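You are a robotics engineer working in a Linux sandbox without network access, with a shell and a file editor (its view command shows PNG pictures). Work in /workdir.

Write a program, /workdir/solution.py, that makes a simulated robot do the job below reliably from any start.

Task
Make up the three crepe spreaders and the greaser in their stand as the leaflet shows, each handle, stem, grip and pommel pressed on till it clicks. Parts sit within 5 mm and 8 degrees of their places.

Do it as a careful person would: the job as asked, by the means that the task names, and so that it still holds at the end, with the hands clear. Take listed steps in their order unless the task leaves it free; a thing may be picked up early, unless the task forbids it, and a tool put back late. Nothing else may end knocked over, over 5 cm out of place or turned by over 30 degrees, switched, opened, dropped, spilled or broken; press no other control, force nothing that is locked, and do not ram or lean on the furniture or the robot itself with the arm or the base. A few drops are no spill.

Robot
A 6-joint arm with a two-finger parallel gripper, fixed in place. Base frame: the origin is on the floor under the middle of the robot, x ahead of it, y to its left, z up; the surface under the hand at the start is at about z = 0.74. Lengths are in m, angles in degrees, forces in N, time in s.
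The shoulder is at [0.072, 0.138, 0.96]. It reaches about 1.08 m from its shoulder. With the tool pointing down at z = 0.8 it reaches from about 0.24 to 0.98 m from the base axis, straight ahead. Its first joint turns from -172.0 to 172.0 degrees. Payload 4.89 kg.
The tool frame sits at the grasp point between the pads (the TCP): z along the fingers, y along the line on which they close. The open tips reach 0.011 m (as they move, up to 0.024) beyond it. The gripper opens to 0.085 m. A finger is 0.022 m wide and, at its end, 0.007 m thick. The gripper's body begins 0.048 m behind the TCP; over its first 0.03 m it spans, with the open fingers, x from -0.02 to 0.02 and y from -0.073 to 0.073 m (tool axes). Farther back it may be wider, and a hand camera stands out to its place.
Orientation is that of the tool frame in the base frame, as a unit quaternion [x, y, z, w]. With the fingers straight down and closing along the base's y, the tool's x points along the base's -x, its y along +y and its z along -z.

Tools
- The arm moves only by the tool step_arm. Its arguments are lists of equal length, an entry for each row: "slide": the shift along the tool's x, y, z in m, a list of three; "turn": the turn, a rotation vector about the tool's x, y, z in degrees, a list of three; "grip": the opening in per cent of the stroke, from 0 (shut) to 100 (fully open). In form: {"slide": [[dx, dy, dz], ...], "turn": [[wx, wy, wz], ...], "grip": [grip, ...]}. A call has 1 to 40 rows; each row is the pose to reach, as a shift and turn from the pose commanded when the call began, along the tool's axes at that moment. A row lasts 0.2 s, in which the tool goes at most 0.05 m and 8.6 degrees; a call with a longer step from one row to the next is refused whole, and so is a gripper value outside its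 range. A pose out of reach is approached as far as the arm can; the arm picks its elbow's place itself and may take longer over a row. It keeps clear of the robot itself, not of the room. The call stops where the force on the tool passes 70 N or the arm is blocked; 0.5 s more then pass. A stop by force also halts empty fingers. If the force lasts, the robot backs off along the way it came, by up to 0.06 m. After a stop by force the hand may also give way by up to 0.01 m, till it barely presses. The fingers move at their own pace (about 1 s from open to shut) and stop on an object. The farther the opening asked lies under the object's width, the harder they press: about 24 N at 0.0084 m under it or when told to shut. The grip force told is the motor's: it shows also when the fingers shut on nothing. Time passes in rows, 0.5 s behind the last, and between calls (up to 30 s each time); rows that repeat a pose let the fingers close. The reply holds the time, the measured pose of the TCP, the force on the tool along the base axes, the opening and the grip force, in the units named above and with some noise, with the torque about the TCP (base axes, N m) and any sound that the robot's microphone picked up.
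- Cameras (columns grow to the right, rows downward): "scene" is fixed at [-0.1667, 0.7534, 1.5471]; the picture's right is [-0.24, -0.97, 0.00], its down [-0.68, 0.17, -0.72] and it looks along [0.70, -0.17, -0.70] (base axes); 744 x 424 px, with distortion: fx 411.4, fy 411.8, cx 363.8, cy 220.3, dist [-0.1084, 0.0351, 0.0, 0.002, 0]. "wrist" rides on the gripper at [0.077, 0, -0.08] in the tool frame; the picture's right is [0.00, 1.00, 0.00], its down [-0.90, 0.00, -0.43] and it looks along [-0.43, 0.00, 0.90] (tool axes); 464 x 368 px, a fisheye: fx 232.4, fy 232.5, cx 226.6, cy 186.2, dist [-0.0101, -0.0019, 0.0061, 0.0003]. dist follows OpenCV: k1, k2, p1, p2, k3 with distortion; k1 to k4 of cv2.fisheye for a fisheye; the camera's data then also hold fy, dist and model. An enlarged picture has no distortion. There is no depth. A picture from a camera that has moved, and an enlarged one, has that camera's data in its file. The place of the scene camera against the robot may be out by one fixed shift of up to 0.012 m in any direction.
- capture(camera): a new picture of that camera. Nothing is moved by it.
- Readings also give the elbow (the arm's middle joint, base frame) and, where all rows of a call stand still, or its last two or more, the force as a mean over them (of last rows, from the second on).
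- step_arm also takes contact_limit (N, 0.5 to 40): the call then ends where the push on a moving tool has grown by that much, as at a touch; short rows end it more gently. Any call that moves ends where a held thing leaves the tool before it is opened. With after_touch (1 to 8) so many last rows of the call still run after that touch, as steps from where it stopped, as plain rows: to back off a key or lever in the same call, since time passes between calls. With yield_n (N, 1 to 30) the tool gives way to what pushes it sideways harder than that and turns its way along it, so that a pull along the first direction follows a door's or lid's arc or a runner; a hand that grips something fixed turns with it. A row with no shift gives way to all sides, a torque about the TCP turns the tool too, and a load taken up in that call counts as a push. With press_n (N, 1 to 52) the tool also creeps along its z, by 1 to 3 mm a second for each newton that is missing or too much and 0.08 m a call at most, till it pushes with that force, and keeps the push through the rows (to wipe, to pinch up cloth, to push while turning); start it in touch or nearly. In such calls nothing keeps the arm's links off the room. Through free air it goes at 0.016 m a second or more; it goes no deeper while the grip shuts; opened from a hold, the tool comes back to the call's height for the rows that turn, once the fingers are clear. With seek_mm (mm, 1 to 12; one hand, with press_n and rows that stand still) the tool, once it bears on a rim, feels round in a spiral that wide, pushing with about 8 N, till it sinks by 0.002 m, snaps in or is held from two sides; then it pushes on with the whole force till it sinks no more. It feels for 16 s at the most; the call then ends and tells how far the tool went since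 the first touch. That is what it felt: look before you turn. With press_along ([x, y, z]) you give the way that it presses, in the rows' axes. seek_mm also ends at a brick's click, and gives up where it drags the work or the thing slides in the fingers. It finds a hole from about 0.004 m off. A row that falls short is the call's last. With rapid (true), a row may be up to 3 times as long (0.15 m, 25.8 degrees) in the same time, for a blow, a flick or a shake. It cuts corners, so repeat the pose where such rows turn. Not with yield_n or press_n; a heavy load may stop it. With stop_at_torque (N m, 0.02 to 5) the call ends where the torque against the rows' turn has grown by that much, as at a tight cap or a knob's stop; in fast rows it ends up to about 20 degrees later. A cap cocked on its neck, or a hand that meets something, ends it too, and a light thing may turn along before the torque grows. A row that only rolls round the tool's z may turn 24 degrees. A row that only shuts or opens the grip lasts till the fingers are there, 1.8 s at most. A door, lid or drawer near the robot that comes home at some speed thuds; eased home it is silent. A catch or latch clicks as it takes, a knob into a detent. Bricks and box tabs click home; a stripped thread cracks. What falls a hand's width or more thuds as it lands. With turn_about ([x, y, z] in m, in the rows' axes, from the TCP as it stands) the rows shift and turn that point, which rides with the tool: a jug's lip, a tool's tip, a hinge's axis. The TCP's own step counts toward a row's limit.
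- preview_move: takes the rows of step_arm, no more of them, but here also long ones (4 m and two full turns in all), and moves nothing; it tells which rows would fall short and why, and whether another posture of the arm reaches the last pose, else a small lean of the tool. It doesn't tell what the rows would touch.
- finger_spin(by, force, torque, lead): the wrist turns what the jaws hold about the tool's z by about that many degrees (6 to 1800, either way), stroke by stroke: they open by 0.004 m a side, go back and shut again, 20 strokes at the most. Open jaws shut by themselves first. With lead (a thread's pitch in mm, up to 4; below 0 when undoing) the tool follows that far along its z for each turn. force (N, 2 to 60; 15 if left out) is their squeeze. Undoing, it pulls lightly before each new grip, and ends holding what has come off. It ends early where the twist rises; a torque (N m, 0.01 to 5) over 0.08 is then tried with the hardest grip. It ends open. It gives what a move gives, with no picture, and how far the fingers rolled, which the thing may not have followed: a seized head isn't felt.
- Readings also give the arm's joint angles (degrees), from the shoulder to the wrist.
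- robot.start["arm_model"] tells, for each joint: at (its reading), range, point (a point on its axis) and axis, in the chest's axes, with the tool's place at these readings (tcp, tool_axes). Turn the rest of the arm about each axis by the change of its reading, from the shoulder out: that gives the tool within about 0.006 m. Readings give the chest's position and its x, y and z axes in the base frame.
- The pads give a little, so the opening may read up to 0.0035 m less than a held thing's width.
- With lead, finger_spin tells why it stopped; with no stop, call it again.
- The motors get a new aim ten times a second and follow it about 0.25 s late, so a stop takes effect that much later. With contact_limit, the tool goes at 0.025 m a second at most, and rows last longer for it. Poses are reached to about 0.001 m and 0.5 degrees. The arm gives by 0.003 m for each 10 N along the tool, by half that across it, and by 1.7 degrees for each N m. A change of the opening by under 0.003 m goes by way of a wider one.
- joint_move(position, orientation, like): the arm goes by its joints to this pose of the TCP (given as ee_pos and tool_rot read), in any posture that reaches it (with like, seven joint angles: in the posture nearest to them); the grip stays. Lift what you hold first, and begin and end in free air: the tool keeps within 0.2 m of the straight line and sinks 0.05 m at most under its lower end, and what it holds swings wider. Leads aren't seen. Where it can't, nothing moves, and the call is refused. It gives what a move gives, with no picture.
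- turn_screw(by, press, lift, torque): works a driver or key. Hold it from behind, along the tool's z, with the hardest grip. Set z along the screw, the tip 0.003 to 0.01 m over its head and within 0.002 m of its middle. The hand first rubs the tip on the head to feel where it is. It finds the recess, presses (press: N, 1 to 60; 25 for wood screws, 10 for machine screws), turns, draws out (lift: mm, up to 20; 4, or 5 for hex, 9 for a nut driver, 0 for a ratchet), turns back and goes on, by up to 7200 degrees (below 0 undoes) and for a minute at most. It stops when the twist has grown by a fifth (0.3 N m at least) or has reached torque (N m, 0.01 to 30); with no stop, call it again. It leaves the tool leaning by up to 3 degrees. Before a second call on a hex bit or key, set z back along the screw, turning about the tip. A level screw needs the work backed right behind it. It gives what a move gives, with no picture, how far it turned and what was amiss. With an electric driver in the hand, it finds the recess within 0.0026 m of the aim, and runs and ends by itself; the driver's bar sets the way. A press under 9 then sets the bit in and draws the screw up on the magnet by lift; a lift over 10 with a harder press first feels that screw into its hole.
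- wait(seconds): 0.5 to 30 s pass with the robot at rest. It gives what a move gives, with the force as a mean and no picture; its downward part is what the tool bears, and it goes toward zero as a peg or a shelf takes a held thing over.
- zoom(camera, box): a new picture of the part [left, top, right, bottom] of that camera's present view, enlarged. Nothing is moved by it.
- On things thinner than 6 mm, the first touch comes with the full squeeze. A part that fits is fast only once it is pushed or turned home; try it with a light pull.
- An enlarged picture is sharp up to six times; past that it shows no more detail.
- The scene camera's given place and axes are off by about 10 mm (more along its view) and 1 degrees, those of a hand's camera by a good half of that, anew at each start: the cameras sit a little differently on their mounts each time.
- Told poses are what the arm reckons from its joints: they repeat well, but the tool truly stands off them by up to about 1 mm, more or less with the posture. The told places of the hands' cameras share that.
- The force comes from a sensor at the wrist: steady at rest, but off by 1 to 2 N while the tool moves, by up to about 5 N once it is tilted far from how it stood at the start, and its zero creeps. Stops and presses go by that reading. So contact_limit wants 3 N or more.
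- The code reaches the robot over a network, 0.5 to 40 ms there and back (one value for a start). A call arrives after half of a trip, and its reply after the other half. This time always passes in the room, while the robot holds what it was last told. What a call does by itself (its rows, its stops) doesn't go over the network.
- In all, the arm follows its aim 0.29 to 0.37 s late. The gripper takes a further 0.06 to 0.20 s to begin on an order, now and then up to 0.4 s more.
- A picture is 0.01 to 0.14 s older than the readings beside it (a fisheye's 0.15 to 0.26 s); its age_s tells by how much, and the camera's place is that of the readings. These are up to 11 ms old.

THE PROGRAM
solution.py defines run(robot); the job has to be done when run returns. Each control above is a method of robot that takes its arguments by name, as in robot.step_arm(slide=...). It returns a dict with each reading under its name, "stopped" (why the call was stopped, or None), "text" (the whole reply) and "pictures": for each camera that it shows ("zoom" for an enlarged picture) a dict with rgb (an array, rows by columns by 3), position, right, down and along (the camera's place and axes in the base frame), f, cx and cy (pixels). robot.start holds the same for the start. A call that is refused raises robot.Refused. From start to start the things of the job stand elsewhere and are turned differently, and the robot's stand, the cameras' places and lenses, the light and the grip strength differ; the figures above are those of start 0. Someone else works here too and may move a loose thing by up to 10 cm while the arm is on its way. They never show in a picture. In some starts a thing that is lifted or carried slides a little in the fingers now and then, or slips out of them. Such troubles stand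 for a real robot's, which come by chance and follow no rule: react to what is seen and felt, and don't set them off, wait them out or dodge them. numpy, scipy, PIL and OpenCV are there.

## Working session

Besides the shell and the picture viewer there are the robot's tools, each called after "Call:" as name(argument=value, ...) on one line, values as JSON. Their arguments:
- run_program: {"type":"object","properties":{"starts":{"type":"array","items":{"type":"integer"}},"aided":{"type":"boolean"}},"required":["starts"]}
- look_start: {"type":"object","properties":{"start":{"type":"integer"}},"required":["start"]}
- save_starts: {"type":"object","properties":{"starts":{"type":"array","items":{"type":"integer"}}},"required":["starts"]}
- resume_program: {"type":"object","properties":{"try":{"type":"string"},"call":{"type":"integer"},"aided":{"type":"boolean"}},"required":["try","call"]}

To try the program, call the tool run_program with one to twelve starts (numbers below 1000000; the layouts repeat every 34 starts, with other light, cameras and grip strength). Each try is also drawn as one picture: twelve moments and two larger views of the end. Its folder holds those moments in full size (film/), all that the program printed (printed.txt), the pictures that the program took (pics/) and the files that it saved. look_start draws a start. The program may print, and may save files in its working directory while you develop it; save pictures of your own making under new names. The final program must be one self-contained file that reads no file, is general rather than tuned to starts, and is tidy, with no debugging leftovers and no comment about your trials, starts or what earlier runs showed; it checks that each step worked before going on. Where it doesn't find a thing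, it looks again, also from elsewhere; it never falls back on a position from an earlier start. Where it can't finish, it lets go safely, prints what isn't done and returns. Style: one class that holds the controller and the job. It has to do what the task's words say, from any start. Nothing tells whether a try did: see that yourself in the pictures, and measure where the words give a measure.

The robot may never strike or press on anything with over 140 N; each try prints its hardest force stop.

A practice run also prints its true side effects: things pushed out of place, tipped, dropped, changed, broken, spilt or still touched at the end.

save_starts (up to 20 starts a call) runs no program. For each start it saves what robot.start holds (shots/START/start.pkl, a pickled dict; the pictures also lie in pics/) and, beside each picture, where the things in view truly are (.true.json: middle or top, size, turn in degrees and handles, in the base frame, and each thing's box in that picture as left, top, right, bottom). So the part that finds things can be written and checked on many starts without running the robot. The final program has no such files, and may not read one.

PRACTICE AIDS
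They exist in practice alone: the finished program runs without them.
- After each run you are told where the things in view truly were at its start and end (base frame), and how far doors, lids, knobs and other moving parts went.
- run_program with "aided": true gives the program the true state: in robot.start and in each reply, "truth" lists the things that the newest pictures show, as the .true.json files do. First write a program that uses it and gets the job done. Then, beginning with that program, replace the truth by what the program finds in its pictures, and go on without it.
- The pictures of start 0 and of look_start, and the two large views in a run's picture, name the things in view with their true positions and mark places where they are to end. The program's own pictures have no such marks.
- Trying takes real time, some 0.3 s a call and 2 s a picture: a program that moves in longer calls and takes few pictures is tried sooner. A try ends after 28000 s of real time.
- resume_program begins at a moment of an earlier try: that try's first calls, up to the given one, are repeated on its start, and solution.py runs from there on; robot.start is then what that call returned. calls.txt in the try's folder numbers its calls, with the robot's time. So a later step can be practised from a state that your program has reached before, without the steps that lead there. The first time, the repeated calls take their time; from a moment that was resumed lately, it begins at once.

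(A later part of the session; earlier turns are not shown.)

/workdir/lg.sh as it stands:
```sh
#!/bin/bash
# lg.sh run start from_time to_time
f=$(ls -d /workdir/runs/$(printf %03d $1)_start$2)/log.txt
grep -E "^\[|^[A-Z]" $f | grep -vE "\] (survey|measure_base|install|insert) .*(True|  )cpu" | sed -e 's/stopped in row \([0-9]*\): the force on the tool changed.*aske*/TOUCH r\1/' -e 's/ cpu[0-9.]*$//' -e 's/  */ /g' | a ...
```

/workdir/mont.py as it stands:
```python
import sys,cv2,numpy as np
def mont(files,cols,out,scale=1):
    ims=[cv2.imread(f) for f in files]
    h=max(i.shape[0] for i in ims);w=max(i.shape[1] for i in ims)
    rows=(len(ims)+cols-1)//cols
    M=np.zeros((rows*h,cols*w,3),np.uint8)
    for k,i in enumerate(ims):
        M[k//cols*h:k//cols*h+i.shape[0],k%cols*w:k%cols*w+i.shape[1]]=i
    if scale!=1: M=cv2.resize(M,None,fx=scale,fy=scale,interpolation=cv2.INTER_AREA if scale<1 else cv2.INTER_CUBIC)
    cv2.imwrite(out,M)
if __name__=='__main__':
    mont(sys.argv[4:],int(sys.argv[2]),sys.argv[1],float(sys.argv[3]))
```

```bash
cd /workdir && ./lg.sh 16 50 370 435; echo; ./lg.sh 16 50 795 862
```

```text
[370s c184] STUDY v78 long handle [854.02 262.43 833.79] up [0.12 0.01 0.99] on rack err [-0.98 0.43 -1.21]
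[370s c184] survey 
[370s c184] survey 
[370s c184] choose_move long handle cost 0.8 w0.013 pick [855.2 252.6 918.2] y98.6 l173.3 put [588.4 295.1 951.8] y-166.4 l180.0 
[378s c187] v83 fit black pommel 0.00/34 [713.3 243.2 739.2] y0.0 l0.0 d[0. 0. 0.] a0.0 err[-241.73 176.18 -0.44]
[378s c188] v84 fit long handle 0.86/193 [853.7 273.8 747.7] y91.0 l7.2 d[0.59 0.46 0.17] a0.6 err[-0.39 0.89 -1.04]
[385s c192] pick long handle True
[385s c193] v85 fit long handle 0.72/47 [853.4 274.8 798.4] y91.0 l7.3 d[0.23 0.81 0.09] a0.1 err[ 0.5 0.68 -0.35]
[385s c193] v85 fit long handle 0.74/47 [853.4 275.8 798.7] y91.0 l7.6 d[0.18 1.38 0.34] a0.4 err[ 0.45 1.25 -0.1 ]
[385s c193] v85 fit long handle 0.86/51 [853.4 276.6 788. ] y91.0 l7.3 d[ 0.07 2.71 -2.26] a0.1 err[ 0.34 2.58 -10.7 ]
[385s c193] v85 fit long handle 0.67/43 [853.5 274.2 806.3] y91.0 l7.3 d[0.28 0.27 0.05] a0.1 err[0.55 0.14 7.62]
[385s c193] v85 fit long handle 0.84/51 [853.7 272.9 788.7] y91.0 l5.7 d[ 0.2 1.41 -9.34] a1.5 err[ 0.47 1.28 -9.78]
[385s c193] v85 fit long handle 0.86/49 [852.8 281.5 786.9] y91.0 l9.5 d[-0.11 4.3 4.1 ] a2.3 err[ 0.16 4.17 -12.34]
[385s c193] v85 fit long handle 0.67/42 [853.7 272.7 814.1] y91.0 l7.0 d[ 0.38 -0.76 -0.09] a0.3 err[ 0.65 -0.89 15.48]
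[385s c193] gauge_hold True hold [ 2.25 0.35 182.17] axis [ -0.37 -0.09 -57.3 ]
[393s c195] v86 fit long handle 0.80/97 [543.2 315.9 813.4] y-174.2 l0.5 d[ 0.31 0.2 -0.24] a0.2 err[ -1.19 0.27 -10.62]
[393s c195] v86 fit long handle 0.93/95 [547.7 317. 816. ] y-174.2 l2.7 d[1.35 0.46 2.23] a2.6 err[-0.14 0.54 -8.15]
[393s c195] gauge_hold True hold [ -3.21 0.15 179.77] axis [ 2.18 0.01 -57.26]
[393s c196] v87 fit long bar 1.00/83 [588.6 296.2 753.8] y-136.4 l0.1 d[ 0.27 1.08 -0.02] a0.0 err[-0.35 0.22 -0.22]
[393s c196] measure_base long handle True
[402s c201] [592.8 297.3 965.3] y-166.4 l178.0 F [0.4, 0.1, 0.5] w 0.0123 TOUCH r15 
[404s c202] [592.6 296.6 965.4] y-166.4 l178.2 F [0.8, 0.2, 0.9] w 0.0123 TOUCH r5 
[407s c203] TRUTH SLID long handle [ -0.56 -0.3 -11.14]
[408s c205] v88 fit long bar 0.99/100 [588.5 296.3 754. ] y-136.4 l0.1 d[-0.16 0.09 0.22] a0.0 err[-0.51 0.3 0. ]
[408s c205] v88 fit long bar 0.85/99 [588.1 297.5 760.4] y-136.4 l0.0 d[-0.56 1.32 -0.39] a0.0 err[-0.9 1.53 6.39]
[408s c205] sticks long handle False
[408s c205] press long handle False off [-0.3 0.55 -2.48]
[412s c208] v89 fit long handle 0.72/101 [541.9 316.2 814.1] y-174.2 l0.2 d[-0.94 -0.17 -0.06] a0.5 err[ -1.76 0.34 -18.94]
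[412s c208] v89 fit long handle 0.85/93 [545.8 317.2 817.4] y-174.2 l1.4 d[0.48 0.22 3.29] a1.2 err[ -0.34 0.73 -15.59]
[412s c208] v89 fit long handle 0.84/102 [548. 317.9 809.2] y-174.2 l2.2 d[1.63 0.58 3.04] a2.0 err[ 0.81 1.09 -23.84]
[412s c208] v89 fit long handle 0.92/86 [543.4 316.6 826.1] y-174.2 l0.3 d[-0.16 0.05 3.98] a0.1 err[-0.98 0.56 -6.9 ]
[412s c208] gauge_hold True hold [ -2.83 0.04 167.31] axis [ 2.23 0.06 -57.26]
[412s c209] v90 fit long bar 1.00/89 [588.5 296.2 753.8] y-136.4 l0.1 d[-0.12 -0.06 -0. ] a0.0 err[-0.47 0.16 -0.22]
[412s c209] measure_base long handle True
[414s c211] v91 fit long handle 0.92/87 [542.3 315.5 813.9] y-173.7 l0.4 d[-1.04 -0.18 -0.09] a0.1 err[-1.33 0.37 -6.11]
[414s c211] gauge_hold True hold [ -2.62 0.11 166.75] axis [ 2.35 0.01 -57.25]
[414s c212] v92 fit long bar 1.00/89 [588.2 296.2 753.8] y-136.4 l0.1 d[-0.3 0.01 -0. ] a0.0 err[-0.77 0.17 -0.22]
[414s c212] measure_base long handle True
[424s c218] [595.1 297.7 950.3] y-166.0 l177.6 F [0.5, -0.3, -0.4] w 0.0123 TOUCH r16 
[426s c219] [596.3 298. 945.8] y-166.0 l177.7 F [0.7, 0.2, 0.3] w 0.0123 TOUCH r7 
[428s c220] [594.4 297.2 940.8] y-166.4 l177.7 F [1.1, 0.0, 12.7] w 0.0123 snap
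[428s c220] press long handle True off [-0.87 -0.53 -5.69]
[428s c220] insert long handle True
[432s c222] TRUTH LET GO long handle [591. 297. 867.] [ 13. 13. 174.]
[432s c222] survey 
[432s c222] confirm long handle True
[432s c222] survey 
[432s c222] survey 
[432s c222] choose_move medium handle cost 0.5 w0.013 pick [813.2 311.8 894.4] y-164.9 l180.0 put [635.8 247.2 926.3] y-173.4 l180.0 
[435s c225] v94 fit medium handle 1.00/188 [812.5 311.3 747.5] y-44.9 l0.2 d[-0.45 -0.47 0.13] a0.3 err[-0.21 0.37 0.02]

[800s c415] v154 fit medium handle 1.00/188 [812.3 311.1 747.5] y-149.9 l0.3 d[-0.21 -0.27 0.14] a0.3 err[-0.35 0.15 0.04]
[806s c418] pick medium handle True
[806s c419] v155 fit medium handle 1.00/66 [811.7 311.2 798.3] y-149.9 l0.4 d[-0.17 0.37 0.41] a0.1 err[-0.81 0.41 -0.25]
[806s c419] gauge_hold True hold [ 0.32 0.27 146.71] axis [ -0.04 -0.07 -57.3 ]
[809s c421] v156 fit medium handle 1.00/62 [639.9 218.5 813.9] y-158.7 l0.3 d[ 0.05 -0.21 0.61] a0.4 err[-0.54 0.53 1.39]
[809s c421] gauge_hold True hold [ -0.71 -0.02 145.92] axis [ 0.39 0.11 -57.3 ]
[809s c422] v157 fit medium bar 1.00/116 [635.8 247.9 753.4] y-136.1 l0.2 d[ 0.21 0. -0.03] a0.1 err[-0.19 -0.17 -0.63]
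[809s c422] measure_base medium handle True
[818s c428] [636.3 247.6 935.9] y-173.3 l179.6 F [0.0, 0.1, -1.1] w 0.0129 TOUCH r12 
[820s c429] [636.8 247.9 931.7] y-173.3 l179.5 F [-0.1, 0.1, -0.3] w 0.0129 TOUCH r8 
[823s c430] TRUTH SLID medium handle [-0.02 0.1 -9.8 ]
[824s c432] v158 fit medium bar 0.99/107 [636.7 247.9 753.6] y-136.2 l0.2 d[0.89 0.02 0.23] a0.2 err[ 1.69 0.85 -3.39]
[824s c432] v158 fit medium bar 0.86/111 [634.5 248.2 760. ] y-136.2 l0.2 d[-1.34 0.28 -0.4 ] a0.2 err[-0.54 1.11 2.98]
[824s c432] sticks medium handle False
[824s c432] press medium handle False off [-1.09 -0.31 -2.57]
[827s c433] TRUTH MOVED medium bar [635. 247. 777.] [636. 248. 814.]
[828s c434] TRUTH MOVED medium bar [636. 248. 814.] [644. 218. 812.]
[828s c435] v159 fit medium handle 0.54/71 [644. 218.7 813.1] y-151.4 l0.5 d[0.3 0.26 0.24] a0.2 err[ 0.33 0.61 -8.38]
[828s c435] v159 fit medium handle 0.69/64 [648.4 219.5 815.5] y-151.4 l3.4 d[0.93 0.34 2.53] a3.2 err[ 0.96 0.69 -6.09]
[828s c435] v159 fit medium handle 0.48/82 [643.1 218.6 804.9] y-151.4 l0.4 d[-0.46 0.06 -0.01] a0.2 err[ -0.42 0.41 -16.63]
[828s c435] v159 fit medium handle 0.69/59 [645.7 219. 822.8] y-151.4 l2.0 d[0.06 0.16 1.9 ] a1.8 err[0.1 0.51 1.29]
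[828s c435] v159 fit medium handle 0.70/63 [647.2 219.3 818.9] y-151.4 l4.1 d[-1.04 -0.22 5.78] a3.9 err[-1.01 0.12 -2.84]
[828s c435] v159 fit medium handle 0.41/100 [636.1 217.1 794.9] y-151.4 l3.4 d[-2.61 -0.35 -2.13] a3.7 err[ -2.57 -0.01 -26.75]
[828s c435] v159 fit medium handle 0.66/56 [643.1 218.5 829.9] y-151.4 l0.6 d[-0.66 -0.01 0.98] a0.3 err[-0.63 0.33 8.36]
[828s c435] gauge_hold False hold [ -0.71 -0.02 145.92] axis [ 0.39 0.11 -57.3 ]
[828s c436] v160 fit medium bar 0.08/116 [636.2 247.5 753.4] y-136.4 l0.2 d[ 0.42 -0.44 0. ] a0.4 err[ -7.77 28.39 -38.62]
[828s c436] v160 fit medium bar 0.70/116 [640.2 243.1 753.4] y-129.2 l0.2 d[ 4.46 -4.81 0. ] a6.9 err[ -3.73 24.02 -38.62]
[828s c436] measure_base medium handle True
[830s c437] TRUTH MOVED medium bar [644. 218. 812.] [641. 244. 812.]
[831s c438] TRUTH MOVED medium bar [641. 244. 812.] [641. 244. 802.]
[837s c442] TRUTH MOVED medium bar [640. 243. 802.] [640. 243. 792.]
[837s c442] [641.1 242.5 938.6] y-165.7 l179.2 F [0.1, 0.4, 0.5] w 0.0129 TOUCH r9 
[838s c443] [641.2 242.6 938.6] y-166.3 l179.3 F [0.4, 0.6, 0.4] w 0.0129 TOUCH r5 
[840s c444] TRUTH MOVED medium bar [640. 243. 792.] [640. 243. 801.]
[840s c445] v161 fit medium bar 0.09/108 [640.1 243.2 753.5] y-128.9 l0.2 d[-0.1 0.08 0.09] a0.3 err[ 0.17 0.1 -27.53]
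[840s c445] v161 fit medium bar 0.10/112 [640. 243.1 760.5] y-128.9 l0.2 d[-0.24 0.01 0.12] a0.3 err[ 0.03 0.03 -20.51]
[840s c445] sticks medium handle False
[840s c445] press medium handle False off [ 0.24 0.21 22.16]
[841s c446] TRUTH MOVED medium bar [640. 243. 801.] [640. 244. 813.]
[843s c447] TRUTH MOVED medium bar [640. 244. 813.] [679. 252. 812.]
[843s c448] v162 fit medium handle 0.63/101 [678.6 251.6 813. ] y-151.9 l0.1 d[-0.9 -0.32 0.07] a0.1 err[-1.19 -0.32 -8.54]
[843s c448] v162 fit medium handle 0.78/98 [683. 252.3 814.7] y-151.8 l2.7 d[-0.13 -0.21 1.75] a2.7 err[-0.42 -0.21 -6.87]
[843s c448] v162 fit medium handle 0.75/100 [685.5 252.8 807.5] y-151.8 l4.0 d[ 0.73 -0.07 2.41] a4.0 err[ 0.44 -0.07 -14.2 ]
[843s c448] v162 fit medium handle 0.80/102 [680.7 252. 824.1] y-151.9 l1.4 d[-0.79 -0.32 3.19] a1.5 err[-1.08 -0.32 2.57]
[843s c448] v162 fit medium handle 0.71/100 [682.6 252.3 819.2] y-151.8 l3.0 d[-0.98 -0.37 6.17] a3.1 err[-1.27 -0.37 -2.45]
[843s c448] v162 fit medium handle 0.54/131 [671.6 250.4 795. ] y-151.8 l3.5 d[-3.7 -0.81 -1.97] a3.4 err[ -3.99 -0.82 -26.59]
[843s c448] v162 fit medium handle 0.66/94 [678.8 251.6 829.6] y-151.9 l0.2 d[-1.18 -0.37 0.71] a0.3 err[-1.47 -0.37 8.09]
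[843s c448] gauge_hold True hold [ -2.21 -0.01 134.35] axis [ 1.95 0.11 -57.27]
[843s c449] v163 fit medium bar 0.00/128 [640.2 243.1 753.4] y-129.2 l0.2 d[0. 0. 0.] a0.0 err[-38.73 -8.98 -38.62]
[843s c449] v163 fit medium bar 0.00/128 [640.2 243.1 753.4] y-129.2 l0.2 d[0. 0. 0.] a0.0 err[-38.73 -8.98 -38.62]
[843s c450] v164 fit stand 0.85/33 [608.3 283.9 739.7] y133.6 l0.4 d[-0.11 0.12 0.03] a0.0 err[-0.67 -0.15 -0.32]
[843s c450] v164 fit stand 0.85/33 [608.3 284. 739.7] y133.6 l0.4 d[-0.12 0.12 0.04] a0.0 err[-0.68 -0.15 -0.32]
[843s c451] v165 fit stand 0.97/169 [608.5 283.7 739.4] y133.7 l0.3 d[ 0.06 -0.1 -0.29] a0.2 err[-0.5 -0.38 -0.65]
[843s c451] measure_base medium handle True
[844s c452] TRUTH MOVED medium bar [679. 252. 812.] [642. 243. 812.]
[846s c453] TRUTH MOVED medium bar [642. 243. 812.] [641. 244. 792.]
[854s c457] TRUTH SLID medium handle [ 1.75 0.15 -24.93]
[854s c457] [645.4 243.8 909.4] y-166.6 l178.0 F [-0.4, 0.8, 13.4] w 0.0129 snap
[854s c457] press medium handle True off [-0.24 -0.21 -4.21]
[854s c457] insert medium handle True
[858s c459] TRUTH LET GO medium handle [642. 244. 873.] [ 13. 13. 149.]
[858s c459] survey 
[858s c459] confirm medium handle True
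[858s c459] survey 
[858s c459] survey 
[858s c459] choose_move short handle cost 0.5 w0.013 pick [895.4 229.2 869.4] y-172.4 l179.9 put [681.3 198.3 900.9] y178.9 l180.0 
[862s c463] v168 fit short handle 1.00/183 [894. 229.3 747.5] y-44.9 l0.6 d[-0.65 0.17 0.14] a0.5 err[-0.37 0.37 -0.46]
```

```bash
cd /workdir && ./lg.sh 16 43 262 320; echo; ./lg.sh 16 44 380 500
```

```text
[264s c143] TRUTH LET GO medium handle [428. 588. 854.] [ 13. 13. 149.]
[264s c143] survey 
[264s c143] confirm medium handle True
[264s c143] survey 
[264s c143] survey 
[264s c143] choose_move short handle cost 0.5 w0.013 pick [734.3 315.8 869.1] y-166.0 l179.9 put [478.2 632.3 900.9] y-132.2 l180.0 
[270s c146] v55 fit short handle 0.97/182 [733.1 316.5 747.2] y-46.0 l0.7 d[-0.31 0.86 0.11] a0.6 err[-1.15 -0.33 -0.82]
[278s c150] pick short handle True
[278s c151] v56 fit short handle 1.00/44 [733.1 316.6 797.9] y-46.0 l0.7 d[-0.05 0.26 -0.1 ] a0.1 err[-0.2 -0.17 -1.13]
[278s c151] gauge_hold True hold [ -0.89 0.29 120.89] axis [ 0.38 0.01 -57.3 ]
[282s c153] v57 fit short handle 1.00/105 [493.7 649.3 812.6] y-12.4 l0.8 d[0.57 0.36 0.09] a0.8 err[-0. -0.24 -0.4 ]
[282s c153] gauge_hold True hold [ -2.2 0.24 120.66] axis [ 1.11 0.08 -57.29]
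[282s c154] v58 fit short bar 1.00/130 [479. 632.4 753. ] y-49.7 l0.0 d[0.79 0.08 0.09] a0.0 err[-0.04 -0.63 -0.99]
[282s c154] measure_base short handle True
[289s c159] TRUTH SLID short handle [-0.59 0.63 10.9 ]
[289s c159] [479.8 632. 922.3] y-131.8 l179.0 F [0.0, -0.2, 0.0] w 0.0128 DEV DROP 
[290s c160] [479.8 632. 920. ] y-131.8 l178.8 F [-0.2, 0.1, 0.0] w 0.0128 TOUCH r5 
[293s c161] [480.3 632.6 915.8] y-132.4 l179.1 F [0.4, 0.3, -0.5] w 0.0128 TOUCH r9 
[294s c162] TRUTH MOVED short bar [479. 633. 774.] [478. 632. 783.]
[294s c163] v59 fit short bar 0.11/116 [478.5 632. 753.1] y-49.8 l0.0 d[-0.5 -0.35 0.12] a0.1 err[ 0.47 0.02 -9.87]
[294s c163] v59 fit short bar 1.00/121 [478.7 632.2 761.7] y-49.8 l0.0 d[-0.24 -0.21 1.71] a0.1 err[ 0.72 0.16 -1.28]
[297s c164] TRUTH MOVED short bar [478. 632. 783.] [479. 633. 774.]
[297s c164] sticks short handle True
[297s c164] press short handle True off [ 0.94 0.2 15.91]
[297s c164] insert short handle True
[301s c166] TRUTH LET GO short handle [479. 633. 847.] [ 13. 13. 124.]
[301s c166] survey 
[310s c172] [479.7 632.9 932.1] y-132.4 l179.8 F [0.0, 0.1, 0.9] w 0.0 TOUCH r13 
[314s c173] TRUTH MOVED short handle [479. 633. 847.] [480. 633. 842.]
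[314s c173] [480.1 632.8 926.9] y-132.4 l179.1 F [-0.5, -0.1, 35.2] w 0.0 snap
[316s c174] push short handle True
[316s c174] confirm short handle True
[316s c174] survey 
[316s c174] survey 
[316s c174] choose_move blue grip cost 0.1 w0.023 pick [558.6 398.9 769.5] y-150.0 l180.0 put [376.4 545.3 957.6] y-132.2 l180.0 
[320s c177] v61 fit blue grip 1.00/220 [559.3 398.6 738.7] y-0.0 l0.1 d[ 0.69 -0.32 -0.09] a0.1 err[ 0.27 -0.39 -1.5 ]

[380s c204] [482.5 539.4 937.3] y-173.3 l176.9 F [0.8, 0.2, 0.4] w 0.0125 TOUCH r11 
[383s c205] TRUTH SLID medium handle [ 1.38 0.45 -6.59]
[383s c205] [481.6 538.3 926.2] y-173.4 l176.2 F [0.3, -0.3, 18.2] w 0.0125 snap
[383s c205] press medium handle True off [-0.47 -0.5 -1.47]
[383s c205] insert medium handle True
[388s c207] TRUTH LET GO medium handle [488. 539. 855.] [ 13. 13. 149.]
[388s c207] survey 
[388s c207] confirm medium handle True
[388s c207] survey 
[388s c207] survey 
[388s c207] choose_move short handle cost 0.6 w0.013 pick [718.4 258.4 869.8] y-167.8 l179.8 put [439.8 587.4 901.4] y-98.7 l180.0 
[393s c211] v81 fit short handle 0.93/181 [716.7 258. 747.9] y-55.3 l0.4 d[-1.05 -0.5 0.12] a0.3 err[ 0.15 2.01 -0.09]
[401s c215] pick short handle True
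[401s c216] v82 fit short handle 1.00/52 [716.6 258.7 797.8] y-55.3 l0.5 d[-0.33 0.56 -0.15] a0.1 err[ 0.12 1.57 -0.24]
[401s c216] gauge_hold True hold [ 0.37 0.01 122.37] axis [ -0.17 0.14 -57.3 ]
[409s c218] TRUTH SLID short handle [ 70.4 64.2 177.99]
[409s c218] [ 412.2 593.6 1015.8] y-99.1 l179.7 F [0.6, 0.3, 0.3] w 0.0 DEV DROP 
[409s c218] forget short handle 
[409s c218] SAY The short handle slipped out of the fingers.
[416s c219] TRUTH LET GO short handle [338. 533. 778.] [ 13. 13. 124.]
[443s c230] STUDY v83 short handle [341.43 521.95 777.9 ] up [ 1. -0. 0.] on None err [ 3.43 -11.05 -0.1 ]
[443s c230] survey 
[443s c230] survey 
[443s c230] choose_move short handle cost 4.4 w0.013 pick [325.2 576.7 785. ] y-73.5 l135.0 put [434.1 583.2 898.5] y-143.7 l135.0 
[456s c234] v90 fit short handle 0.87/238 [358.9 461. 777.9] y-76.1 l90.0 d[-0.18 -1.53 0. ] a0.0 err[ 3.26 -12.58 -0.09]
[464s c238] pick short handle True
[464s c239] v91 fit short handle 0.85/163 [358.7 460.6 828.4] y-71.9 l89.9 d[ 0.34 -0.19 0.29] a0.2 err[ 3.2 -12.86 -0.51]
[464s c239] v91 fit short handle 0.85/163 [358.7 460.7 828.3] y-73.5 l89.7 d[ 0.34 -0.17 0.4 ] a0.3 err[ 3.19 -12.85 -0.4 ]
[464s c239] v91 fit short handle 0.83/163 [358.7 460.6 828.6] y115.4 l90.3 d[ 0.36 -0.21 8.03] a0.4 err[ 3.22 -12.89 -0.77]
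[464s c239] v91 fit short handle 0.85/162 [358.7 460.6 827.9] y-71.1 l88.9 d[ 0.34 -0.22 -7.21] a1.0 err[ 3.2 -12.89 -0. ]
[464s c239] v91 fit short handle 0.88/153 [358.7 461.7 816.6] y-73.5 l80.3 d[ 0.38 -0.1 -1.23] a9.7 err[ 3.23 -12.78 -2.02]
[464s c239] v91 fit short handle 0.51/157 [358.4 460.6 815.6] y109.7 l90.4 d[ 0.02 -0.2 3.03] a0.4 err[ 2.88 -12.88 -13.77]
[464s c239] v91 fit short handle 0.85/162 [358.7 460.6 827.6] y-70.4 l88.5 d[ 0.34 -0.25 -14.98] a1.5 err[ 3.2 -12.93 0.23]
[464s c239] gauge_hold True hold [78.43 0.52 89.12] axis [-40.27 -0.09 -40.76]
[473s c241] v92 fit short handle 0.80/163 [422. 611.6 812.6] y-143.7 l0.2 d[ 0.65 -0.1 -0.02] a0.1 err[ -1.04 0.82 -13.45]
[473s c241] v92 fit short handle 0.80/164 [421.8 611.5 812.5] y-143.7 l0.5 d[ 0.81 0.01 -0.04] a0.5 err[ -0.88 0.93 -13.46]
[473s c241] v92 fit short handle 0.75/178 [421.8 611.4 804.6] y-143.7 l0.5 d[ 0.79 -0.04 -0.02] a0.4 err[ -0.9 0.88 -21.44]
[473s c241] v92 fit short handle 0.80/143 [423.3 612.5 823.2] y-143.6 l1.0 d[1. 0.18 2.6 ] a1.1 err[-0.69 1.11 -2.83]
[473s c241] v92 fit short handle 0.78/154 [431.9 618.9 813.4] y-143.6 l9.0 d[2.67 1.4 0.06] a9.0 err[ 0.98 2.33 -13.37]
[473s c241] v92 fit short handle 0.72/194 [421.6 611.2 796. ] y-143.7 l0.7 d[ 0.73 -0.12 -0.55] a0.6 err[ -0.96 0.81 -29.97]
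[473s c241] v92 fit short handle 0.68/124 [413.3 606.3 834.3] y-143.7 l3.5 d[-4.95 -3.42 5.59] a3.4 err[-6.64 -2.5 8.16]
[473s c241] gauge_hold True hold [78.3 0.38 89.25] axis [-40.33 -0.02 -40.71]
[473s c242] v93 fit short bar 1.00/101 [439.6 587.5 753.5] y43.9 l0.1 d[-0.22 0.09 0.11] a0.2 err[-0.45 1.5 -0.49]
[473s c242] measure_base short handle True
[483s c248] [434.3 582.7 899.4] y-143.5 l135.3 F [1.6, -0.2, 0.5] w 0.0125 TOUCH r18 
[485s c249] [434.1 582.5 899.3] y-143.6 l135.3 F [2.2, 1.1, 1.1] w 0.0125 TOUCH r5 
[487s c250] TRUTH SLID short handle [-4.27 -0.65 -2.95]
[489s c252] v94 fit short bar 1.00/78 [440. 588.4 753.9] y43.9 l0.0 d[0.45 0.89 0.42] a0.1 err[-0.01 2.38 -0.07]
[489s c252] v94 fit short bar 0.32/85 [439.3 588.1 760.5] y43.8 l0.1 d[-0.27 0.56 0. ] a0.1 err[-0.73 2.06 6.51]
[489s c252] sticks short handle False
[489s c252] press short handle False off [-0. -0.05 -2.22]
[493s c255] v95 fit short handle 0.74/164 [421.6 612. 813.2] y-143.8 l0.2 d[ 0.15 -0.15 0.2 ] a0.2 err[ -1.26 0.98 -17.8 ]
[493s c255] v95 fit short handle 0.74/164 [421.2 611.7 813.2] y-143.8 l0.6 d[ 0.21 -0.11 0.17] a0.7 err[ -1.2 1.02 -17.84]
[493s c255] v95 fit short handle 0.69/179 [421.1 611.6 805. ] y-143.8 l0.7 d[ 0.11 -0.18 -0.01] a0.8 err[ -1.3 0.96 -26.02]
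[493s c255] v95 fit short handle 0.75/150 [420.5 611.2 821.5] y-143.8 l1.3 d[ 0.12 -0.18 0.51] a1.4 err[-1.29 0.95 -9.49]
[493s c255] v95 fit short handle 0.74/164 [420.6 611.2 813.1] y-143.8 l1.3 d[ 0.18 -0.14 0.12] a1.4 err[ -1.23 1. -17.88]
[493s c255] v95 fit short handle 0.66/196 [420.7 611.3 796.5] y-143.8 l0.9 d[-0.04 -0.27 -0.5 ] a1.0 err[ -1.45 0.86 -34.5 ]
[493s c255] v95 fit short handle 0.69/125 [421.1 611.6 829.7] y-143.8 l0.8 d[ 0.23 -0.1 0.71] a0.8 err[-1.19 1.03 -1.29]
[493s c255] gauge_hold True hold [78.43 0.38 88.9 ] axis [-40.41 -0.02 -40.63]
[493s c256] v96 fit short bar 1.00/101 [439.5 587.7 753.6] y44.0 l0.1 d[-0.07 0.15 0.07] a0.1 err[-0.53 1.64 -0.42]
[493s c256] measure_base short handle True
```

```bash
cd /workdir && for d in runs/0*; do if [ -f $d/printed.txt ] && grep -q "slipped" $d/printed.txt; then n=$(grep -c "DEV DROP" $d/log.txt 2>/dev/null); m=$(grep -c "slipped" $d/printed.txt); echo $d inj=$n slips=$m; fi; done; ls runs | wc -l; ls runs | sed 's/_start/ /' | awk '{a[$1]=a[$1]" "$2} END {for (k in a) print k, a[k]}' | sort
```

```text
runs/010_start2 inj= slips=3
runs/013_start2 inj=0 slips=2
runs/014_start19 inj=4 slips=4
runs/014_start36 inj=1 slips=1
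runs/014_start37 inj=2 slips=2
runs/014_start38 inj=3 slips=2
runs/014_start39 inj=1 slips=1
runs/014_start40 inj=2 slips=2
runs/014_start41 inj=5 slips=6
runs/014_start42 inj=1 slips=1
runs/015_start43 inj=2 slips=1
runs/015_start44 inj=4 slips=4
runs/015_start45 inj=2 slips=5
runs/015_start46 inj=3 slips=2
runs/015_start47 inj=1 slips=1
runs/015_start48 inj=2 slips=2
runs/015_start49 inj=4 slips=4
runs/015_start50 inj=4 slips=5
runs/016_start43 inj=3 slips=2
runs/016_start44 inj=3 slips=3
runs/016_start46 inj=5 slips=5
runs/016_start47 inj=4 slips=5
runs/016_start48 inj=1 slips=1
runs/016_start50 inj=4 slips=5
53
001  0
003  0
004  0
005  0
006  14
007  0
008  0
009  0
010  0 2 3
011  0 4
012  1 5 6 7 8 9
013  10 11 12 13 14 15 16 17 18 19 2 3
014  19 36 37 38 39 40 41 42
015  43 44 45 46 47 48 49 50
016  43 44 46 47 48 50
```

```bash
cd /workdir && grep -h "TRUTH SLID" runs/00[5-9]*/log.txt runs/01[0-2]*/log.txt 2>/dev/null | wc -l; grep "TRUTH SLID" runs/00[5-9]*/log.txt runs/01[0-2]*/log.txt 2>/dev/null | cut -c6-140 | head -60
```

```text
7
012_start1/log.txt:[190s c119] TRUTH SLID short bar [ 0.29 -1.94  7.6 ]
012_start1/log.txt:[237s c152] TRUTH SLID long handle [ 0.47 -0.6  -5.49]
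012_start5/log.txt:[192s c114] TRUTH SLID short bar [-1.2  -0.71  3.5 ]
012_start7/log.txt:[203s c124] TRUTH SLID long handle [ 0.27  0.09 -3.6 ]
012_start7/log.txt:[233s c144] TRUTH SLID medium handle [ 0.19 -0.39 -3.9 ]
012_start7/log.txt:[265s c164] TRUTH SLID short handle [ 0.35 -1.13 -3.5 ]
012_start9/log.txt:[125s c76] TRUTH SLID long bar [-1.76  0.33  8.53]
```

```bash
cd /workdir && for s in "13 2" "14 41" "15 45" "15 50" "16 47" "16 50"; do echo "== $s"; ./lg.sh $s | grep -E -B4 -A1 "SAY The .* slipped" | grep -vE "fit |gauge|forget|survey" | cut -c1-130; done
```

```text
== 13 2
[106s c65] confirm long bar True
[106s c65] plan_move medium bar cost 0.1 pick [210.8 800.4 785.5] y-151.6 l179.9 put [441.8 585.3 799.7] y-131.3 l180.0
[118s c72] SAY The medium bar slipped out of the fingers.
[118s c72] pick medium bar False
--
[479s c303] TRUTH SLID black pommel [ 75.6 -62.46 118.98]
[479s c303] [556.2 383.7 888.2] y-176.9 l179.8 F [0.8, 0.4, -0.6] w 0.0 stopped in row 12: the held thing left the tool; the comma
[479s c303] SAY The black pommel slipped out of the fingers.
[479s c303] insert black pommel False
== 14 41
[107s c59] TRUTH SLID long bar [ 0.15 -0.44 20.8 ]
[107s c59] [546.6 397.4 820.3] y130.5 l179.7 F [-0.2, 0.2, -0.3] w 0.0 DEV DROP 
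[109s c60] [546.7 397.2 817.5] y130.5 l179.7 F [-0.1, 0.2, 0.0] w 0.0 TOUCH r5 
[109s c60] press long bar False off [ 0.49 -0.48 18.45]
[109s c60] SAY The long bar slipped out of the fingers.
[109s c60] insert long bar False
--
[210s c112] [649.6 472.2 851.7] y130.1 l179.5 F [0.0, 0.0, -0.4] w 0.0 DEV DROP 
[212s c113] TRUTH SLID short bar [ -6.46 -8.73 -22.5 ]
[216s c117] [651.8 487.5 828.7] y130.2 l179.3 F [0.9, 0.7, 5.4] w 0.0 stopped in row 2: the force on the tool passed its limit at 
[216s c117] press short bar False off [ 2.98 2.97 30.48]
[216s c117] SAY The short bar slipped out of the fingers.
[216s c117] insert short bar False
--
[470s c271] TRUTH SLID red grip [ 10.42 -36.38 81.08]
[470s c271] TRUTH MOVED black pommel [607. 152. 756.] [641. 203. 756.]
[470s c271] [685.1 181.7 851.2] y-172.9 l179.6 F [-0.6, 0.1, 0.1] w 0.0 DEV DROP 
[470s c271] SAY The red grip slipped out of the fingers.
[470s c271] insert red grip False
--
[554s c312] TRUTH SLID felt puck [-38.13 -25.34 173.7 ]
[554s c312] [598.3 276.6 949.7] y-174.7 l179.7 F [-0.5, 0.7, 0.1] w 0.0 DEV DROP 
[554s c312] SAY The felt puck slipped out of the fingers.
[554s c312] insert felt puck False
--
[675s c376] TRUTH SLID black pommel [ 118.78 -153.78 199.29]
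[675s c376] [633.5 213.8 971.5] y-173.3 l179.5 F [-1.3, 0.9, 0.4] w 0.0 stopped in row 9: the held thing left the tool; the comman
[675s c376] SAY The black pommel slipped out of the fingers.
[675s c376] insert black pommel False
--
[728s c396] TRUTH SLID black pommel [-36. -38.48 57.03]
[728s c396] [546.2 75.9 818.1] y-145.6 l121.5 F [-0.9, -0.1, 1.8] w 0.0 DEV DROP 
[728s c396] SAY The black pommel slipped out of the fingers.
[728s c396] insert black pommel False
== 15 45
[103s c57] TRUTH SLID long bar [ 2.37 38.84 75.84]
[103s c57] [325.1 757.5 860.7] y-131.0 l179.8 F [0.4, -0.3, 0.2] w 0.0 stopped in row 8: the held thing left the tool; the command
[103s c57] SAY The long bar slipped out of the fingers.
[112s c58] TRUTH LET GO long bar [294. 781. 760.] [ 18. 180. 40.]
--
[361s c203] TRUTH SLID blue grip [ -91.61 -275.06 188.29]
[361s c203] [646.5 340. 956.3] y-161.9 l179.6 F [-0.7, 1.0, -0.3] w 0.0 stopped in row 13: the held thing left the tool; the comma
[361s c203] SAY The blue grip slipped out of the fingers.
[370s c204] TRUTH LET GO blue grip [818. 105. 757.] [23. 23. 34.]
--
[476s c240] set_down False
[476s c240] set_down False
[478s c241] TRUTH SLID blue grip [54.27 42.54 23.38]
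[478s c241] [850.2 67.3 817.5] y-130.3 l136.3 F [1.5, -0.3, -1.0] w 0.0 stopped in row 11: the held thing left the tool; the comma
[478s c241] SAY The blue grip slipped out of the fingers.
[485s c242] TRUTH LET GO blue grip [811. 85. 751.] [23. 23. 34.]
--
[692s c350] TRUTH SLID greaser stem [-26.94 -48.24 102.26]
[692s c350] [774.4 358.6 902.3] y-179.2 l179.8 F [-0.1, -0.4, -0.6] w 0.0 DEV DROP 
[692s c350] SAY The greaser stem slipped out of the fingers.
[700s c351] TRUTH LET GO greaser stem [802. 311. 772.] [52. 52. 74.]
--
[777s c388] TRUTH SLID black pommel [ -18.46 -146.8 152.18]
[777s c388] [646.3 235.7 921.6] y178.7 l179.8 F [-0.5, -0.6, 0.4] w 0.0 DEV DROP 
[777s c388] SAY The black pommel slipped out of the fingers.
[786s c389] TRUTH LET GO black pommel [660. 89. 755.] [34. 34. 33.]
== 15 50
[133s c78] measure_base medium bar True
[141s c84] TRUTH SLID medium bar [-1.86 0.65 20.2 ]
[141s c84] [635.3 246.3 819.5] y-136.7 l179.6 F [-0.1, -0.3, -0.1] w 0.0 DEV DROP 
[141s c84] SAY The medium bar slipped out of the fingers.
[150s c85] TRUTH LET GO medium bar [636. 248. 774.] [ 18. 150. 40.]
--
[218s c117] choose_move long handle cost 0.5 w0.013 pick [854.4 270.6 918.9] y-172.4 l179.7 put [588.6 295.7 951. ] y-166.6 l180.0
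[231s c125] [853.8 270.5 969.2] y-172.3 l179.6 F [0.1, -0.5, -0.3] w 0.0 DEV DROP 
[231s c125] SAY The long handle slipped out of the fingers.
[239s c126] TRUTH LET GO long handle [852. 267. 835.] [ 13. 13. 174.]
--
[500s c299] [591.5 295.8 964.4] y-166.3 l178.1 F [-0.2, -0.8, 0.4] w 0.0129 TOUCH r5 
[501s c300] [591.4 295.7 964.2] y-165.8 l178.4 F [0.1, -0.2, 0.1] w 0.0129 TOUCH r5 
[501s c300] press long handle False off [ 0.3 -0.32 14.1 ]
[504s c302] TRUTH SLID long handle [ 0.84 2.74 41.92]
[504s c302] SAY The long handle slipped out of the fingers.
[513s c303] TRUTH LET GO long handle [546. 316. 859.] [ 13. 13. 174.]
--
[608s c341] TRUTH SLID long handle [ 63.2 16.65 108.34]
[608s c341] [359.7 395.5 904.3] y-131.2 l152.7 F [-0.8, 0.5, -0.9] w 0.0 stopped in row 15: the held thing left the tool; the comm
[608s c341] SAY The long handle slipped out of the fingers.
[617s c342] TRUTH LET GO long handle [378. 460. 747.] [ 13. 13. 174.]
--
[769s c426] TRUTH SLID short handle [ 496.08 -336.54 859.77]
[769s c426] [686. 169.4 934.9] y-173.5 l179.6 F [-0.2, 0.0, -0.5] w 0.0 DEV DROP thud, thud
[769s c426] SAY The short handle slipped out of the fingers.
[778s c427] TRUTH LET GO short handle [ 233. -215. 7.] [ 13. 13. 124.]
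== 16 47
[102s c52] TRUTH SLID long bar [-9.84 23.57 74.71]
[102s c52] [226.9 694.3 861.7] y-85.9 l179.8 F [0.5, -0.5, -0.1] w 0.0 stopped in row 8: the held thing left the tool; the command
[102s c52] SAY The long bar slipped out of the fingers.
[110s c53] TRUTH LET GO long bar [203. 701. 760.] [ 18. 180. 40.]
--
[211s c100] TRUTH SLID medium bar [13.99 1.34 40.66]
[211s c100] [476. 435.1 858.7] y177.0 l179.1 F [-0.5, -0.3, -0.1] w 0.0 DEV DROP 
[211s c100] SAY The medium bar slipped out of the fingers.
[219s c101] TRUTH LET GO medium bar [461. 437. 792.] [ 18. 150. 40.]
--
[319s c169] TRUTH SLID short bar [ 75.93 113.46 75.8 ]
[319s c169] [503.8 532. 862.8] y161.6 l180.0 F [0.5, -1.8, 0.7] w 0.0 stopped in row 11: the held thing left the tool; the command
[319s c169] SAY The short bar slipped out of the fingers.
[328s c170] TRUTH LET GO short bar [467. 664. 760.] [ 18. 120. 40.]
--
[567s c303] TRUTH SLID green grip [ 72.25 54.3 211.64]
[567s c303] [ 506.2 428.8 1019.6] y-152.1 l157.6 F [-0.2, -0.9, -0.1] w 0.0 DEV DROP 
[567s c303] SAY The green grip slipped out of the fingers.
[576s c304] TRUTH LET GO green grip [496. 484. 783.] [23. 23. 34.]
--
[761s c393] TRUTH SLID red grip [ -19.46 -123.21 196.43]
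[761s c393] [529.7 339.3 960. ] y-154.9 l179.6 F [-0.6, -0.8, 0.7] w 0.0 DEV DROP 
[761s c393] SAY The red grip slipped out of the fingers.
[770s c394] TRUTH LET GO red grip [598. 234. 751.] [23. 23. 34.]
== 16 50
[185s c103] measure_base medium bar True
[193s c109] TRUTH SLID medium bar [-0.35 -0.45 26.6 ]
[193s c109] [635.6 247.4 825.5] y-136.1 l179.4 F [0.2, -0.1, 0.0] w 0.0 DEV DROP 
[193s c109] SAY The medium bar slipped out of the fingers.
[202s c110] TRUTH LET GO medium bar [636. 248. 774.] [ 18. 150. 40.]
--
[253s c131] TRUTH SLID short bar [ 35.97 153.77 76.28]
[253s c131] [647.1 437.1 862.1] y-157.3 l179.7 F [0.2, -1.3, 0.4] w 0.0 stopped in row 18: the held thing left the tool; the comma
[253s c131] SAY The short bar slipped out of the fingers.
[261s c132] TRUTH LET GO short bar [554. 565. 760.] [ 18. 120. 40.]
--
[329s c165] choose_move long handle cost 0.5 w0.013 pick [854.4 270.8 919.4] y-172.4 l180.0 put [588.4 295.1 951.8] y-166.4 l180.0
[345s c176] [853.9 270.3 969.6] y-172.0 l179.3 F [0.1, -0.9, -0.3] w 0.0 DEV DROP 
[345s c176] SAY The long handle slipped out of the fingers.
[353s c177] TRUTH LET GO long handle [855. 262. 835.] [ 13. 13. 174.]
--
[444s c232] measure_base medium handle True
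[447s c234] TRUTH SLID medium handle [ 1.48 -22.34 40.95]
[447s c234] [636. 248. 960.5] y-173.0 l179.6 F [0.0, -0.7, 0.0] w 0.0 DEV DROP 
[447s c234] SAY The medium handle slipped out of the fingers.
[456s c235] TRUTH LET GO medium handle [637. 225. 847.] [ 13. 13. 149.]
--
[873s c469] TRUTH SLID short handle [ 75.4 -331.3 155.97]
[873s c469] [681.3 168.7 933.9] y179.1 l179.6 F [-0.1, -0.2, 0.0] w 0.0 DEV DROP 
[873s c469] SAY The short handle slipped out of the fingers.
[881s c470] TRUTH LET GO short handle [ 569. -231. 7.] [ 13. 13. 124.]
```

```bash
cd /workdir && python mont.py tmp/m.jpg 3 1 runs/016_start50/v/085.jpg runs/016_start50/v/086.jpg runs/016_start50/v/089.jpg runs/016_start44/v/090.jpg runs/016_start44/v/091.jpg runs/016_start44/v/092.jpg; cat src/vision.py
```

```text
# ---------------------------------------------------------------- shapes

def lathe(*rings):
    """A convex round body from (radius, height) rings in mm."""
    a = np.linspace(0, 2 * np.pi, 48, endpoint=False)
    cloud = np.concatenate([np.c_[r * np.cos(a), r * np.sin(a), np.full(len(a), z)] for r, z in rings])
    return NS(cloud=cloud * MM, round=True)


def brick(x, y, z, bevel=0.0):
    """A box from its three (low, high) spans in mm, with bevelled edges."""
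    cloud = [[s[k] + (0 if axis == j else bevel * (1 - 2 * k)) for j, (s, k) in enumerate(zip((x, y, z), corner))]
             for corner in np.ndindex(2, 2, 2) for axis in range(3)]
    return NS(cloud=np.unique(cloud, axis=0) * MM, round=False)


def frame(p=(0, 0, 0), R=None):
    T = np.eye(4)
    T[:3, 3] = p
    if R is not None:
        T[:3, :3] = R
    return T


def turn(axis, degrees):
    return Rot.from_rotvec(np.multiply.outer(np.radians(degrees), axis)).as_matrix()


SPINS = np.stack([frame(R=R) for R in turn(UP, np.arange(0, 360, 7.5))])


def carry(T, points):
    return points @ T[:3, :3].T + T[:3, 3]


def yaw_of(T):
    return np.degrees(np.arctan2(T[1, 0], T[0, 0]))


def lean_of(T):
    return np.degrees(np.arccos(np.clip(T[2, 2], -1, 1)))


def wrap(degrees):
    return (degrees + 180) % 360 - 180


def nudged(T, x, pivot):
    """T shifted by x[:3] and turned by the rotation vector x[3:] about the pivot."""
    R = Rot.from_rotvec(x[3:]).as_matrix()
    return frame(pivot + x[:3] - R @ pivot, R) @ T


def between(A, B, shares):
    """Poses on the straight way from A to B."""
    w = Rot.from_matrix(B[:3, :3] @ A[:3, :3].T).as_rotvec()
    return [nudged(A, np.r_[B[:3, 3] - A[:3, 3], w] * share, A[:3, 3]) for share in shares]


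def apart(A, B):
    """The distance and the angle between two poses."""
    return np.linalg.norm(B[:3, 3] - A[:3, 3]), np.degrees(Rot.from_matrix(B[:3, :3] @ A[:3, :3].T).magnitude())


def raised(T, height):
    return frame(UP * height) @ T


# ---------------------------------------------------------------- pictures

def tints(rgb):
    """Red over green, green over blue and brightness, all as logarithms."""
    log = np.log(np.asarray(rgb, np.float32) + 4)
    return np.stack([log[..., 0] - log[..., 1], log[..., 1] - log[..., 2], log.mean(-1)], -1)


def likeness(tint, colour):
    """How well tints, taken relative to the table top, match a colour: 0 to 1."""
    soft = np.array([0.05, 0.05, 0.2], np.float32)
    inside = [(np.minimum(tint - low, high - tint) / soft).min(-1)
              for low, high in np.array(COLOURS[colour], np.float32).transpose(0, 2, 1)]
    return np.clip(0.5 + np.max(inside, 0), 0, 1)


def place_of(picture):
    return frame(picture['position'], Rot.from_matrix(np.c_[picture['right'], picture['down'], picture['along']]).as_matrix())


def project(view, points):
    q = (points - view.T[:3, 3]) @ view.T[:3, :3]
    x = q[..., :2] / np.maximum(q[..., 2:], 0.004)
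    if view.dist is not None:
        r2 = np.minimum((x * x).sum(-1, keepdims=True), 1.6)
        x = x * (1 + view.dist[0] * r2 + view.dist[1] * r2 * r2)
    return x * view.f + view.centre


def ground(view, pixel, z):
    """The point at height z that a pixel of an undistorted picture shows."""
    ray = view.T[:3, :3] @ np.r_[(np.asarray(pixel) - view.centre) / view.f, 1]
    return view.T[:3, 3] + ray * (z - view.T[2, 3]) / min(ray[2], -0.05)


def sample(image, uv):
    """Values of an image at pixel places of any shape; nought outside it."""
    flat = np.clip(uv.reshape(-1, 2), -9, 9999).astype(np.float32)
    rows = np.resize(flat, (max(1, -(-len(flat) // 512)), 512, 2))
    out = cv2.remap(image, rows, None, cv2.INTER_LINEAR)
    return out.reshape((-1,) + image.shape[2:])[:len(flat)].reshape(uv.shape[:-1] + image.shape[2:])


def paint(view, clouds, grow=0):
    """The mask of what convex clouds of points cover in a picture."""
    mask = np.zeros(view.rgb.shape[:2], np.uint8)
    for cloud in clouds:
        if ((cloud - view.T[:3, 3]) @ view.T[:3, 2]).max() > 0.01:
            corners = np.clip(project(view, cloud), -20000, 20000)
            cv2.fillConvexPoly(mask, cv2.convexHull(np.round(corners).astype(np.int32)), 1)
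    if grow:
        kernel = np.ones((2 * abs(grow) + 1,) * 2, np.uint8)
        mask = cv2.dilate(mask, kernel) if grow > 0 else cv2.erode(mask, kernel)
    return mask


def clouds_of(thing, T=None, floor=-np.inf):
    """The corners of a thing's convex pieces, as far as they stand out of what it is sunk in."""
    clouds = [carry(thing.T if T is None else T, body.cloud) for body in thing.bodies]
    return [np.maximum(cloud, [-np.inf, -np.inf, floor]) for cloud in clouds if cloud[:, 2].max() > floor + 0.001]


def outline(view, thing, T):
    """Points on a thing's outline and their outward normals in the picture."""
    clouds = clouds_of(thing, T)
    points, normals = [], []
    hulls = [cv2.convexHull(project(view, cloud).astype(np.float32), returnPoints=False)[:, 0] for cloud in clouds]
    for k, (cloud, hull) in enumerate(zip(clouds, hulls)):
        ring = cloud[np.r_[hull, hull[0]]]
        uv = project(view, ring)
        edge = np.diff(uv, axis=0)
        run = np.r_[0, np.cumsum(np.linalg.norm(edge, axis=1) + 1e-9)]
        at = np.linspace(0, run[-1], int(np.clip(run[-1] / 3, 24, 220)), endpoint=False)
        i = np.searchsorted(run, at, 'right') - 1
        share = ((at - run[i]) / (run[i + 1] - run[i]))[:, None]
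        depth = np.maximum((ring - view.T[:3, 3]) @ view.T[:3, 2], 0.004)[:, None]
        share = share * depth[i] / (share * depth[i] + (1 - share) * depth[i + 1])
        point = ring[i] * (1 - share) + ring[i + 1] * share
        normal = edge[i, ::-1] * [1, -1] / (run[i + 1] - run[i])[:, None]
        spot = project(view, point)
        normal *= np.sign(((spot - uv.mean(0)) * normal).sum(1))[:, None]
        free = sample(paint(view, clouds[:k] + clouds[k + 1:], 2), spot) == 0
        points.append(point[free])
        normals.append(normal[free])
    return np.concatenate(points), np.concatenate(normals)


def rims(view, T):
    """Points on the edges of the stand's top, their normals, and which lie on its outer edge."""
    rows = []
    for x, y, w, l in [(x, SEAT_Y, 0.0096, l / 2 + 0.0009) for x, l in SLOTS] + [(0, 0, 0.15, 0.11)]:
        outer = w > 0.1
        for s in (-1, 1):
            rows += [(x + s * w, y + t, s, 0, outer) for t in np.linspace(0.003 - l, l - 0.003, 30)]
            rows += [(x + t, y + s * l, 0, s, outer) for t in np.linspace(0.003 - w, w - 0.003, 30 if outer else 8)]
    for a in np.linspace(0, 2 * np.pi, 48, endpoint=False):
        rows.append((WELL_X + 0.0285 * np.cos(a), SEAT_Y + 0.0285 * np.sin(a), np.cos(a), np.sin(a), False))
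    rows = np.array(rows, float)
    points = carry(T, np.c_[rows[:, :2], np.full(len(rows), STAND_TOP)])
    out = rows[:, 2:4] @ T[:3, :2].T
    spot = project(view, points)
    along = project(view, points + 1e-4 * np.cross(UP, out)) - spot
    normals = along[:, ::-1] * [1, -1] / (np.linalg.norm(along, axis=1)[:, None] + 1e-12)
    normals *= np.sign(((project(view, points + 1e-4 * out) - spot) * normals).sum(1))[:, None]
    outer = rows[:, 4] > 0
    keep = ~outer | (((view.T[:3, 3] - points) * out).sum(1) < -0.005)
    return points[keep], normals[keep], outer[keep]


def edges(view, thing, T, reach, hidden, floor=-np.inf):
    """Where a picture shows a thing's edges, searched within reach (m) of where T puts them."""
    if thing.kind == 'stand':
        points, normals, outer = rims(view, T)
    else:
        points, normals = outline(view, thing, T)
        outer = np.ones(len(points), bool)
    spot = project(view, points)
    far = np.linalg.norm(points - view.T[:3, 3], axis=1)
    keep = (points[:, 2] > floor) & (sample(1 - hidden, spot) > 0) & (spot.min(1) > 5) & (spot < np.subtract(hidden.shape[::-1], 6)).all(1)
    points, normals, outer, spot, far = (a[keep] for a in (points, normals, outer, spot, far))
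    if not len(points):
        return NS(points=points, normals=normals, at=spot, good=outer)
    scale = view.f / np.median(far)
    span = float(np.clip(reach * scale, 2.5, 90))
    deep = int(np.clip((0.009 if thing.colour == 'black' else 0.005) * scale, 6, 90))
    steps = np.arange(-span - deep / 2, span + 3.01, 0.5)
    line = spot[:, None] + normals[:, None] * steps[:, None]
    side = (normals[:, ::-1] * [1, -1])[:, None]
    rgb = sum(sample(view.rgb, line + side * k) for k in (-1.2, 0, 1.2)) / 3
    slope = gaussian_filter1d(np.sqrt(rgb + 4), 1.6, axis=1, order=1) * 2
    tint = tints(gaussian_filter1d(rgb, 1.6, axis=1)) - view.table
    if thing.kind == 'stand':
        score = np.where(outer[:, None], slope[..., 0] + slope[..., 2] - 2 * slope[..., 1], slope.mean(-1) * 1.7)
    else:
        like = likeness(tint, thing.colour)
        within = np.max([np.roll(like, k, 1) for k in np.linspace(4, deep, 5).astype(int)], 0)
        score = np.linalg.norm(slope, axis=-1) * within * (1 - 0.85 * np.roll(like, -5, 1))
        if thing.colour == 'black':
            score *= np.where(slope.sum(-1) > 0, 1, 0.3)
    score[:, :deep] = score[:, -5:] = 0
    score *= sample(1 - hidden, line)
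    i = np.clip((score / (1 + (steps / span) ** 2)).argmax(1), 5, len(steps) - 6)
    row = np.arange(len(i))
    sharp = score if thing.kind == 'stand' else np.linalg.norm(slope, axis=-1)
    i = i - 2 + np.stack([sharp[row, i + k] for k in range(-2, 3)]).argmax(0)
    a, b, c = (sharp[row, i + k] for k in (-1, 0, 1))
    offset = steps[i] + np.clip(0.25 * (a - c) / np.minimum(a - 2 * b + c, -1e-6), -0.5, 0.5)
    good = (score.max(1) > 0.12) & (b >= np.maximum(a, c))
    return NS(points=points, normals=normals, at=spot + normals * offset[:, None], good=good)


def fit(sights, thing, T, slack, reach, floor=-np.inf, about=None):
    """Fits a thing's pose to its edges in some sights: each a picture and the pieces that hide things in it.

    slack tells how far it may be from T: three shifts (m) and three turns (degrees) in the frame about.
    Returns the pose, the share of the visible edge that bears it out, and the length of that edge in points.
    """
    about = frame(carry(T, thing.middle)) if about is None else about
    basis = np.kron(np.eye(2), about[:3, :3]) * np.r_[slack[:3], np.radians(slack[3:])]
    pivot = about[:3, 3]
    views, hidden = zip(*[(view, view.hand | paint(view, covers, 3)) for view, covers in sights])
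    x, pose, share, count = np.zeros(6), T, 0.0, 0
    for span in [reach * 0.55 ** k for k in range(12) if reach * 0.55 ** k > 0.0007] + [0.0007] * 2:
        found = [edges(view, thing, pose, span, mask, floor) for view, mask in zip(views, hidden)]
        count = sum(len(e.good) for e in found)
        if sum(e.good.sum() for e in found) < 8:
            return NS(T=pose, share=0.0, count=count)
        local = [carry(np.linalg.inv(pose), e.points[e.good]) for e in found]

        def misfit(x):
            moved = nudged(T, basis @ x, pivot)
            return np.concatenate([((project(view, carry(moved, p)) - e.at[e.good]) * e.normals[e.good]).sum(1)
                                   for view, p, e in zip(views, local, found)])

        scale = max(0.8, 0.35 * span * views[0].f / np.linalg.norm(pivot - views[0].T[:3, 3]))
        r = misfit(x)
        J = np.stack([misfit(x + 1e-3 * e) - r for e in np.eye(6)], 1) / 1e-3
        step = np.zeros(6)
        for _ in range(6):
            weight = 1 / (1 + ((r + J @ step) / scale) ** 2) ** 1.5 / (2 * scale) ** 2
            step = -np.linalg.solve((J.T * weight) @ J + np.eye(6), (J.T * weight) @ r + x)
        x = x + step
        pose = nudged(T, basis @ x, pivot)
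        share = float((abs(misfit(x)) < 2 * scale).sum() / count)
    return NS(T=pose, share=share, count=count)
```

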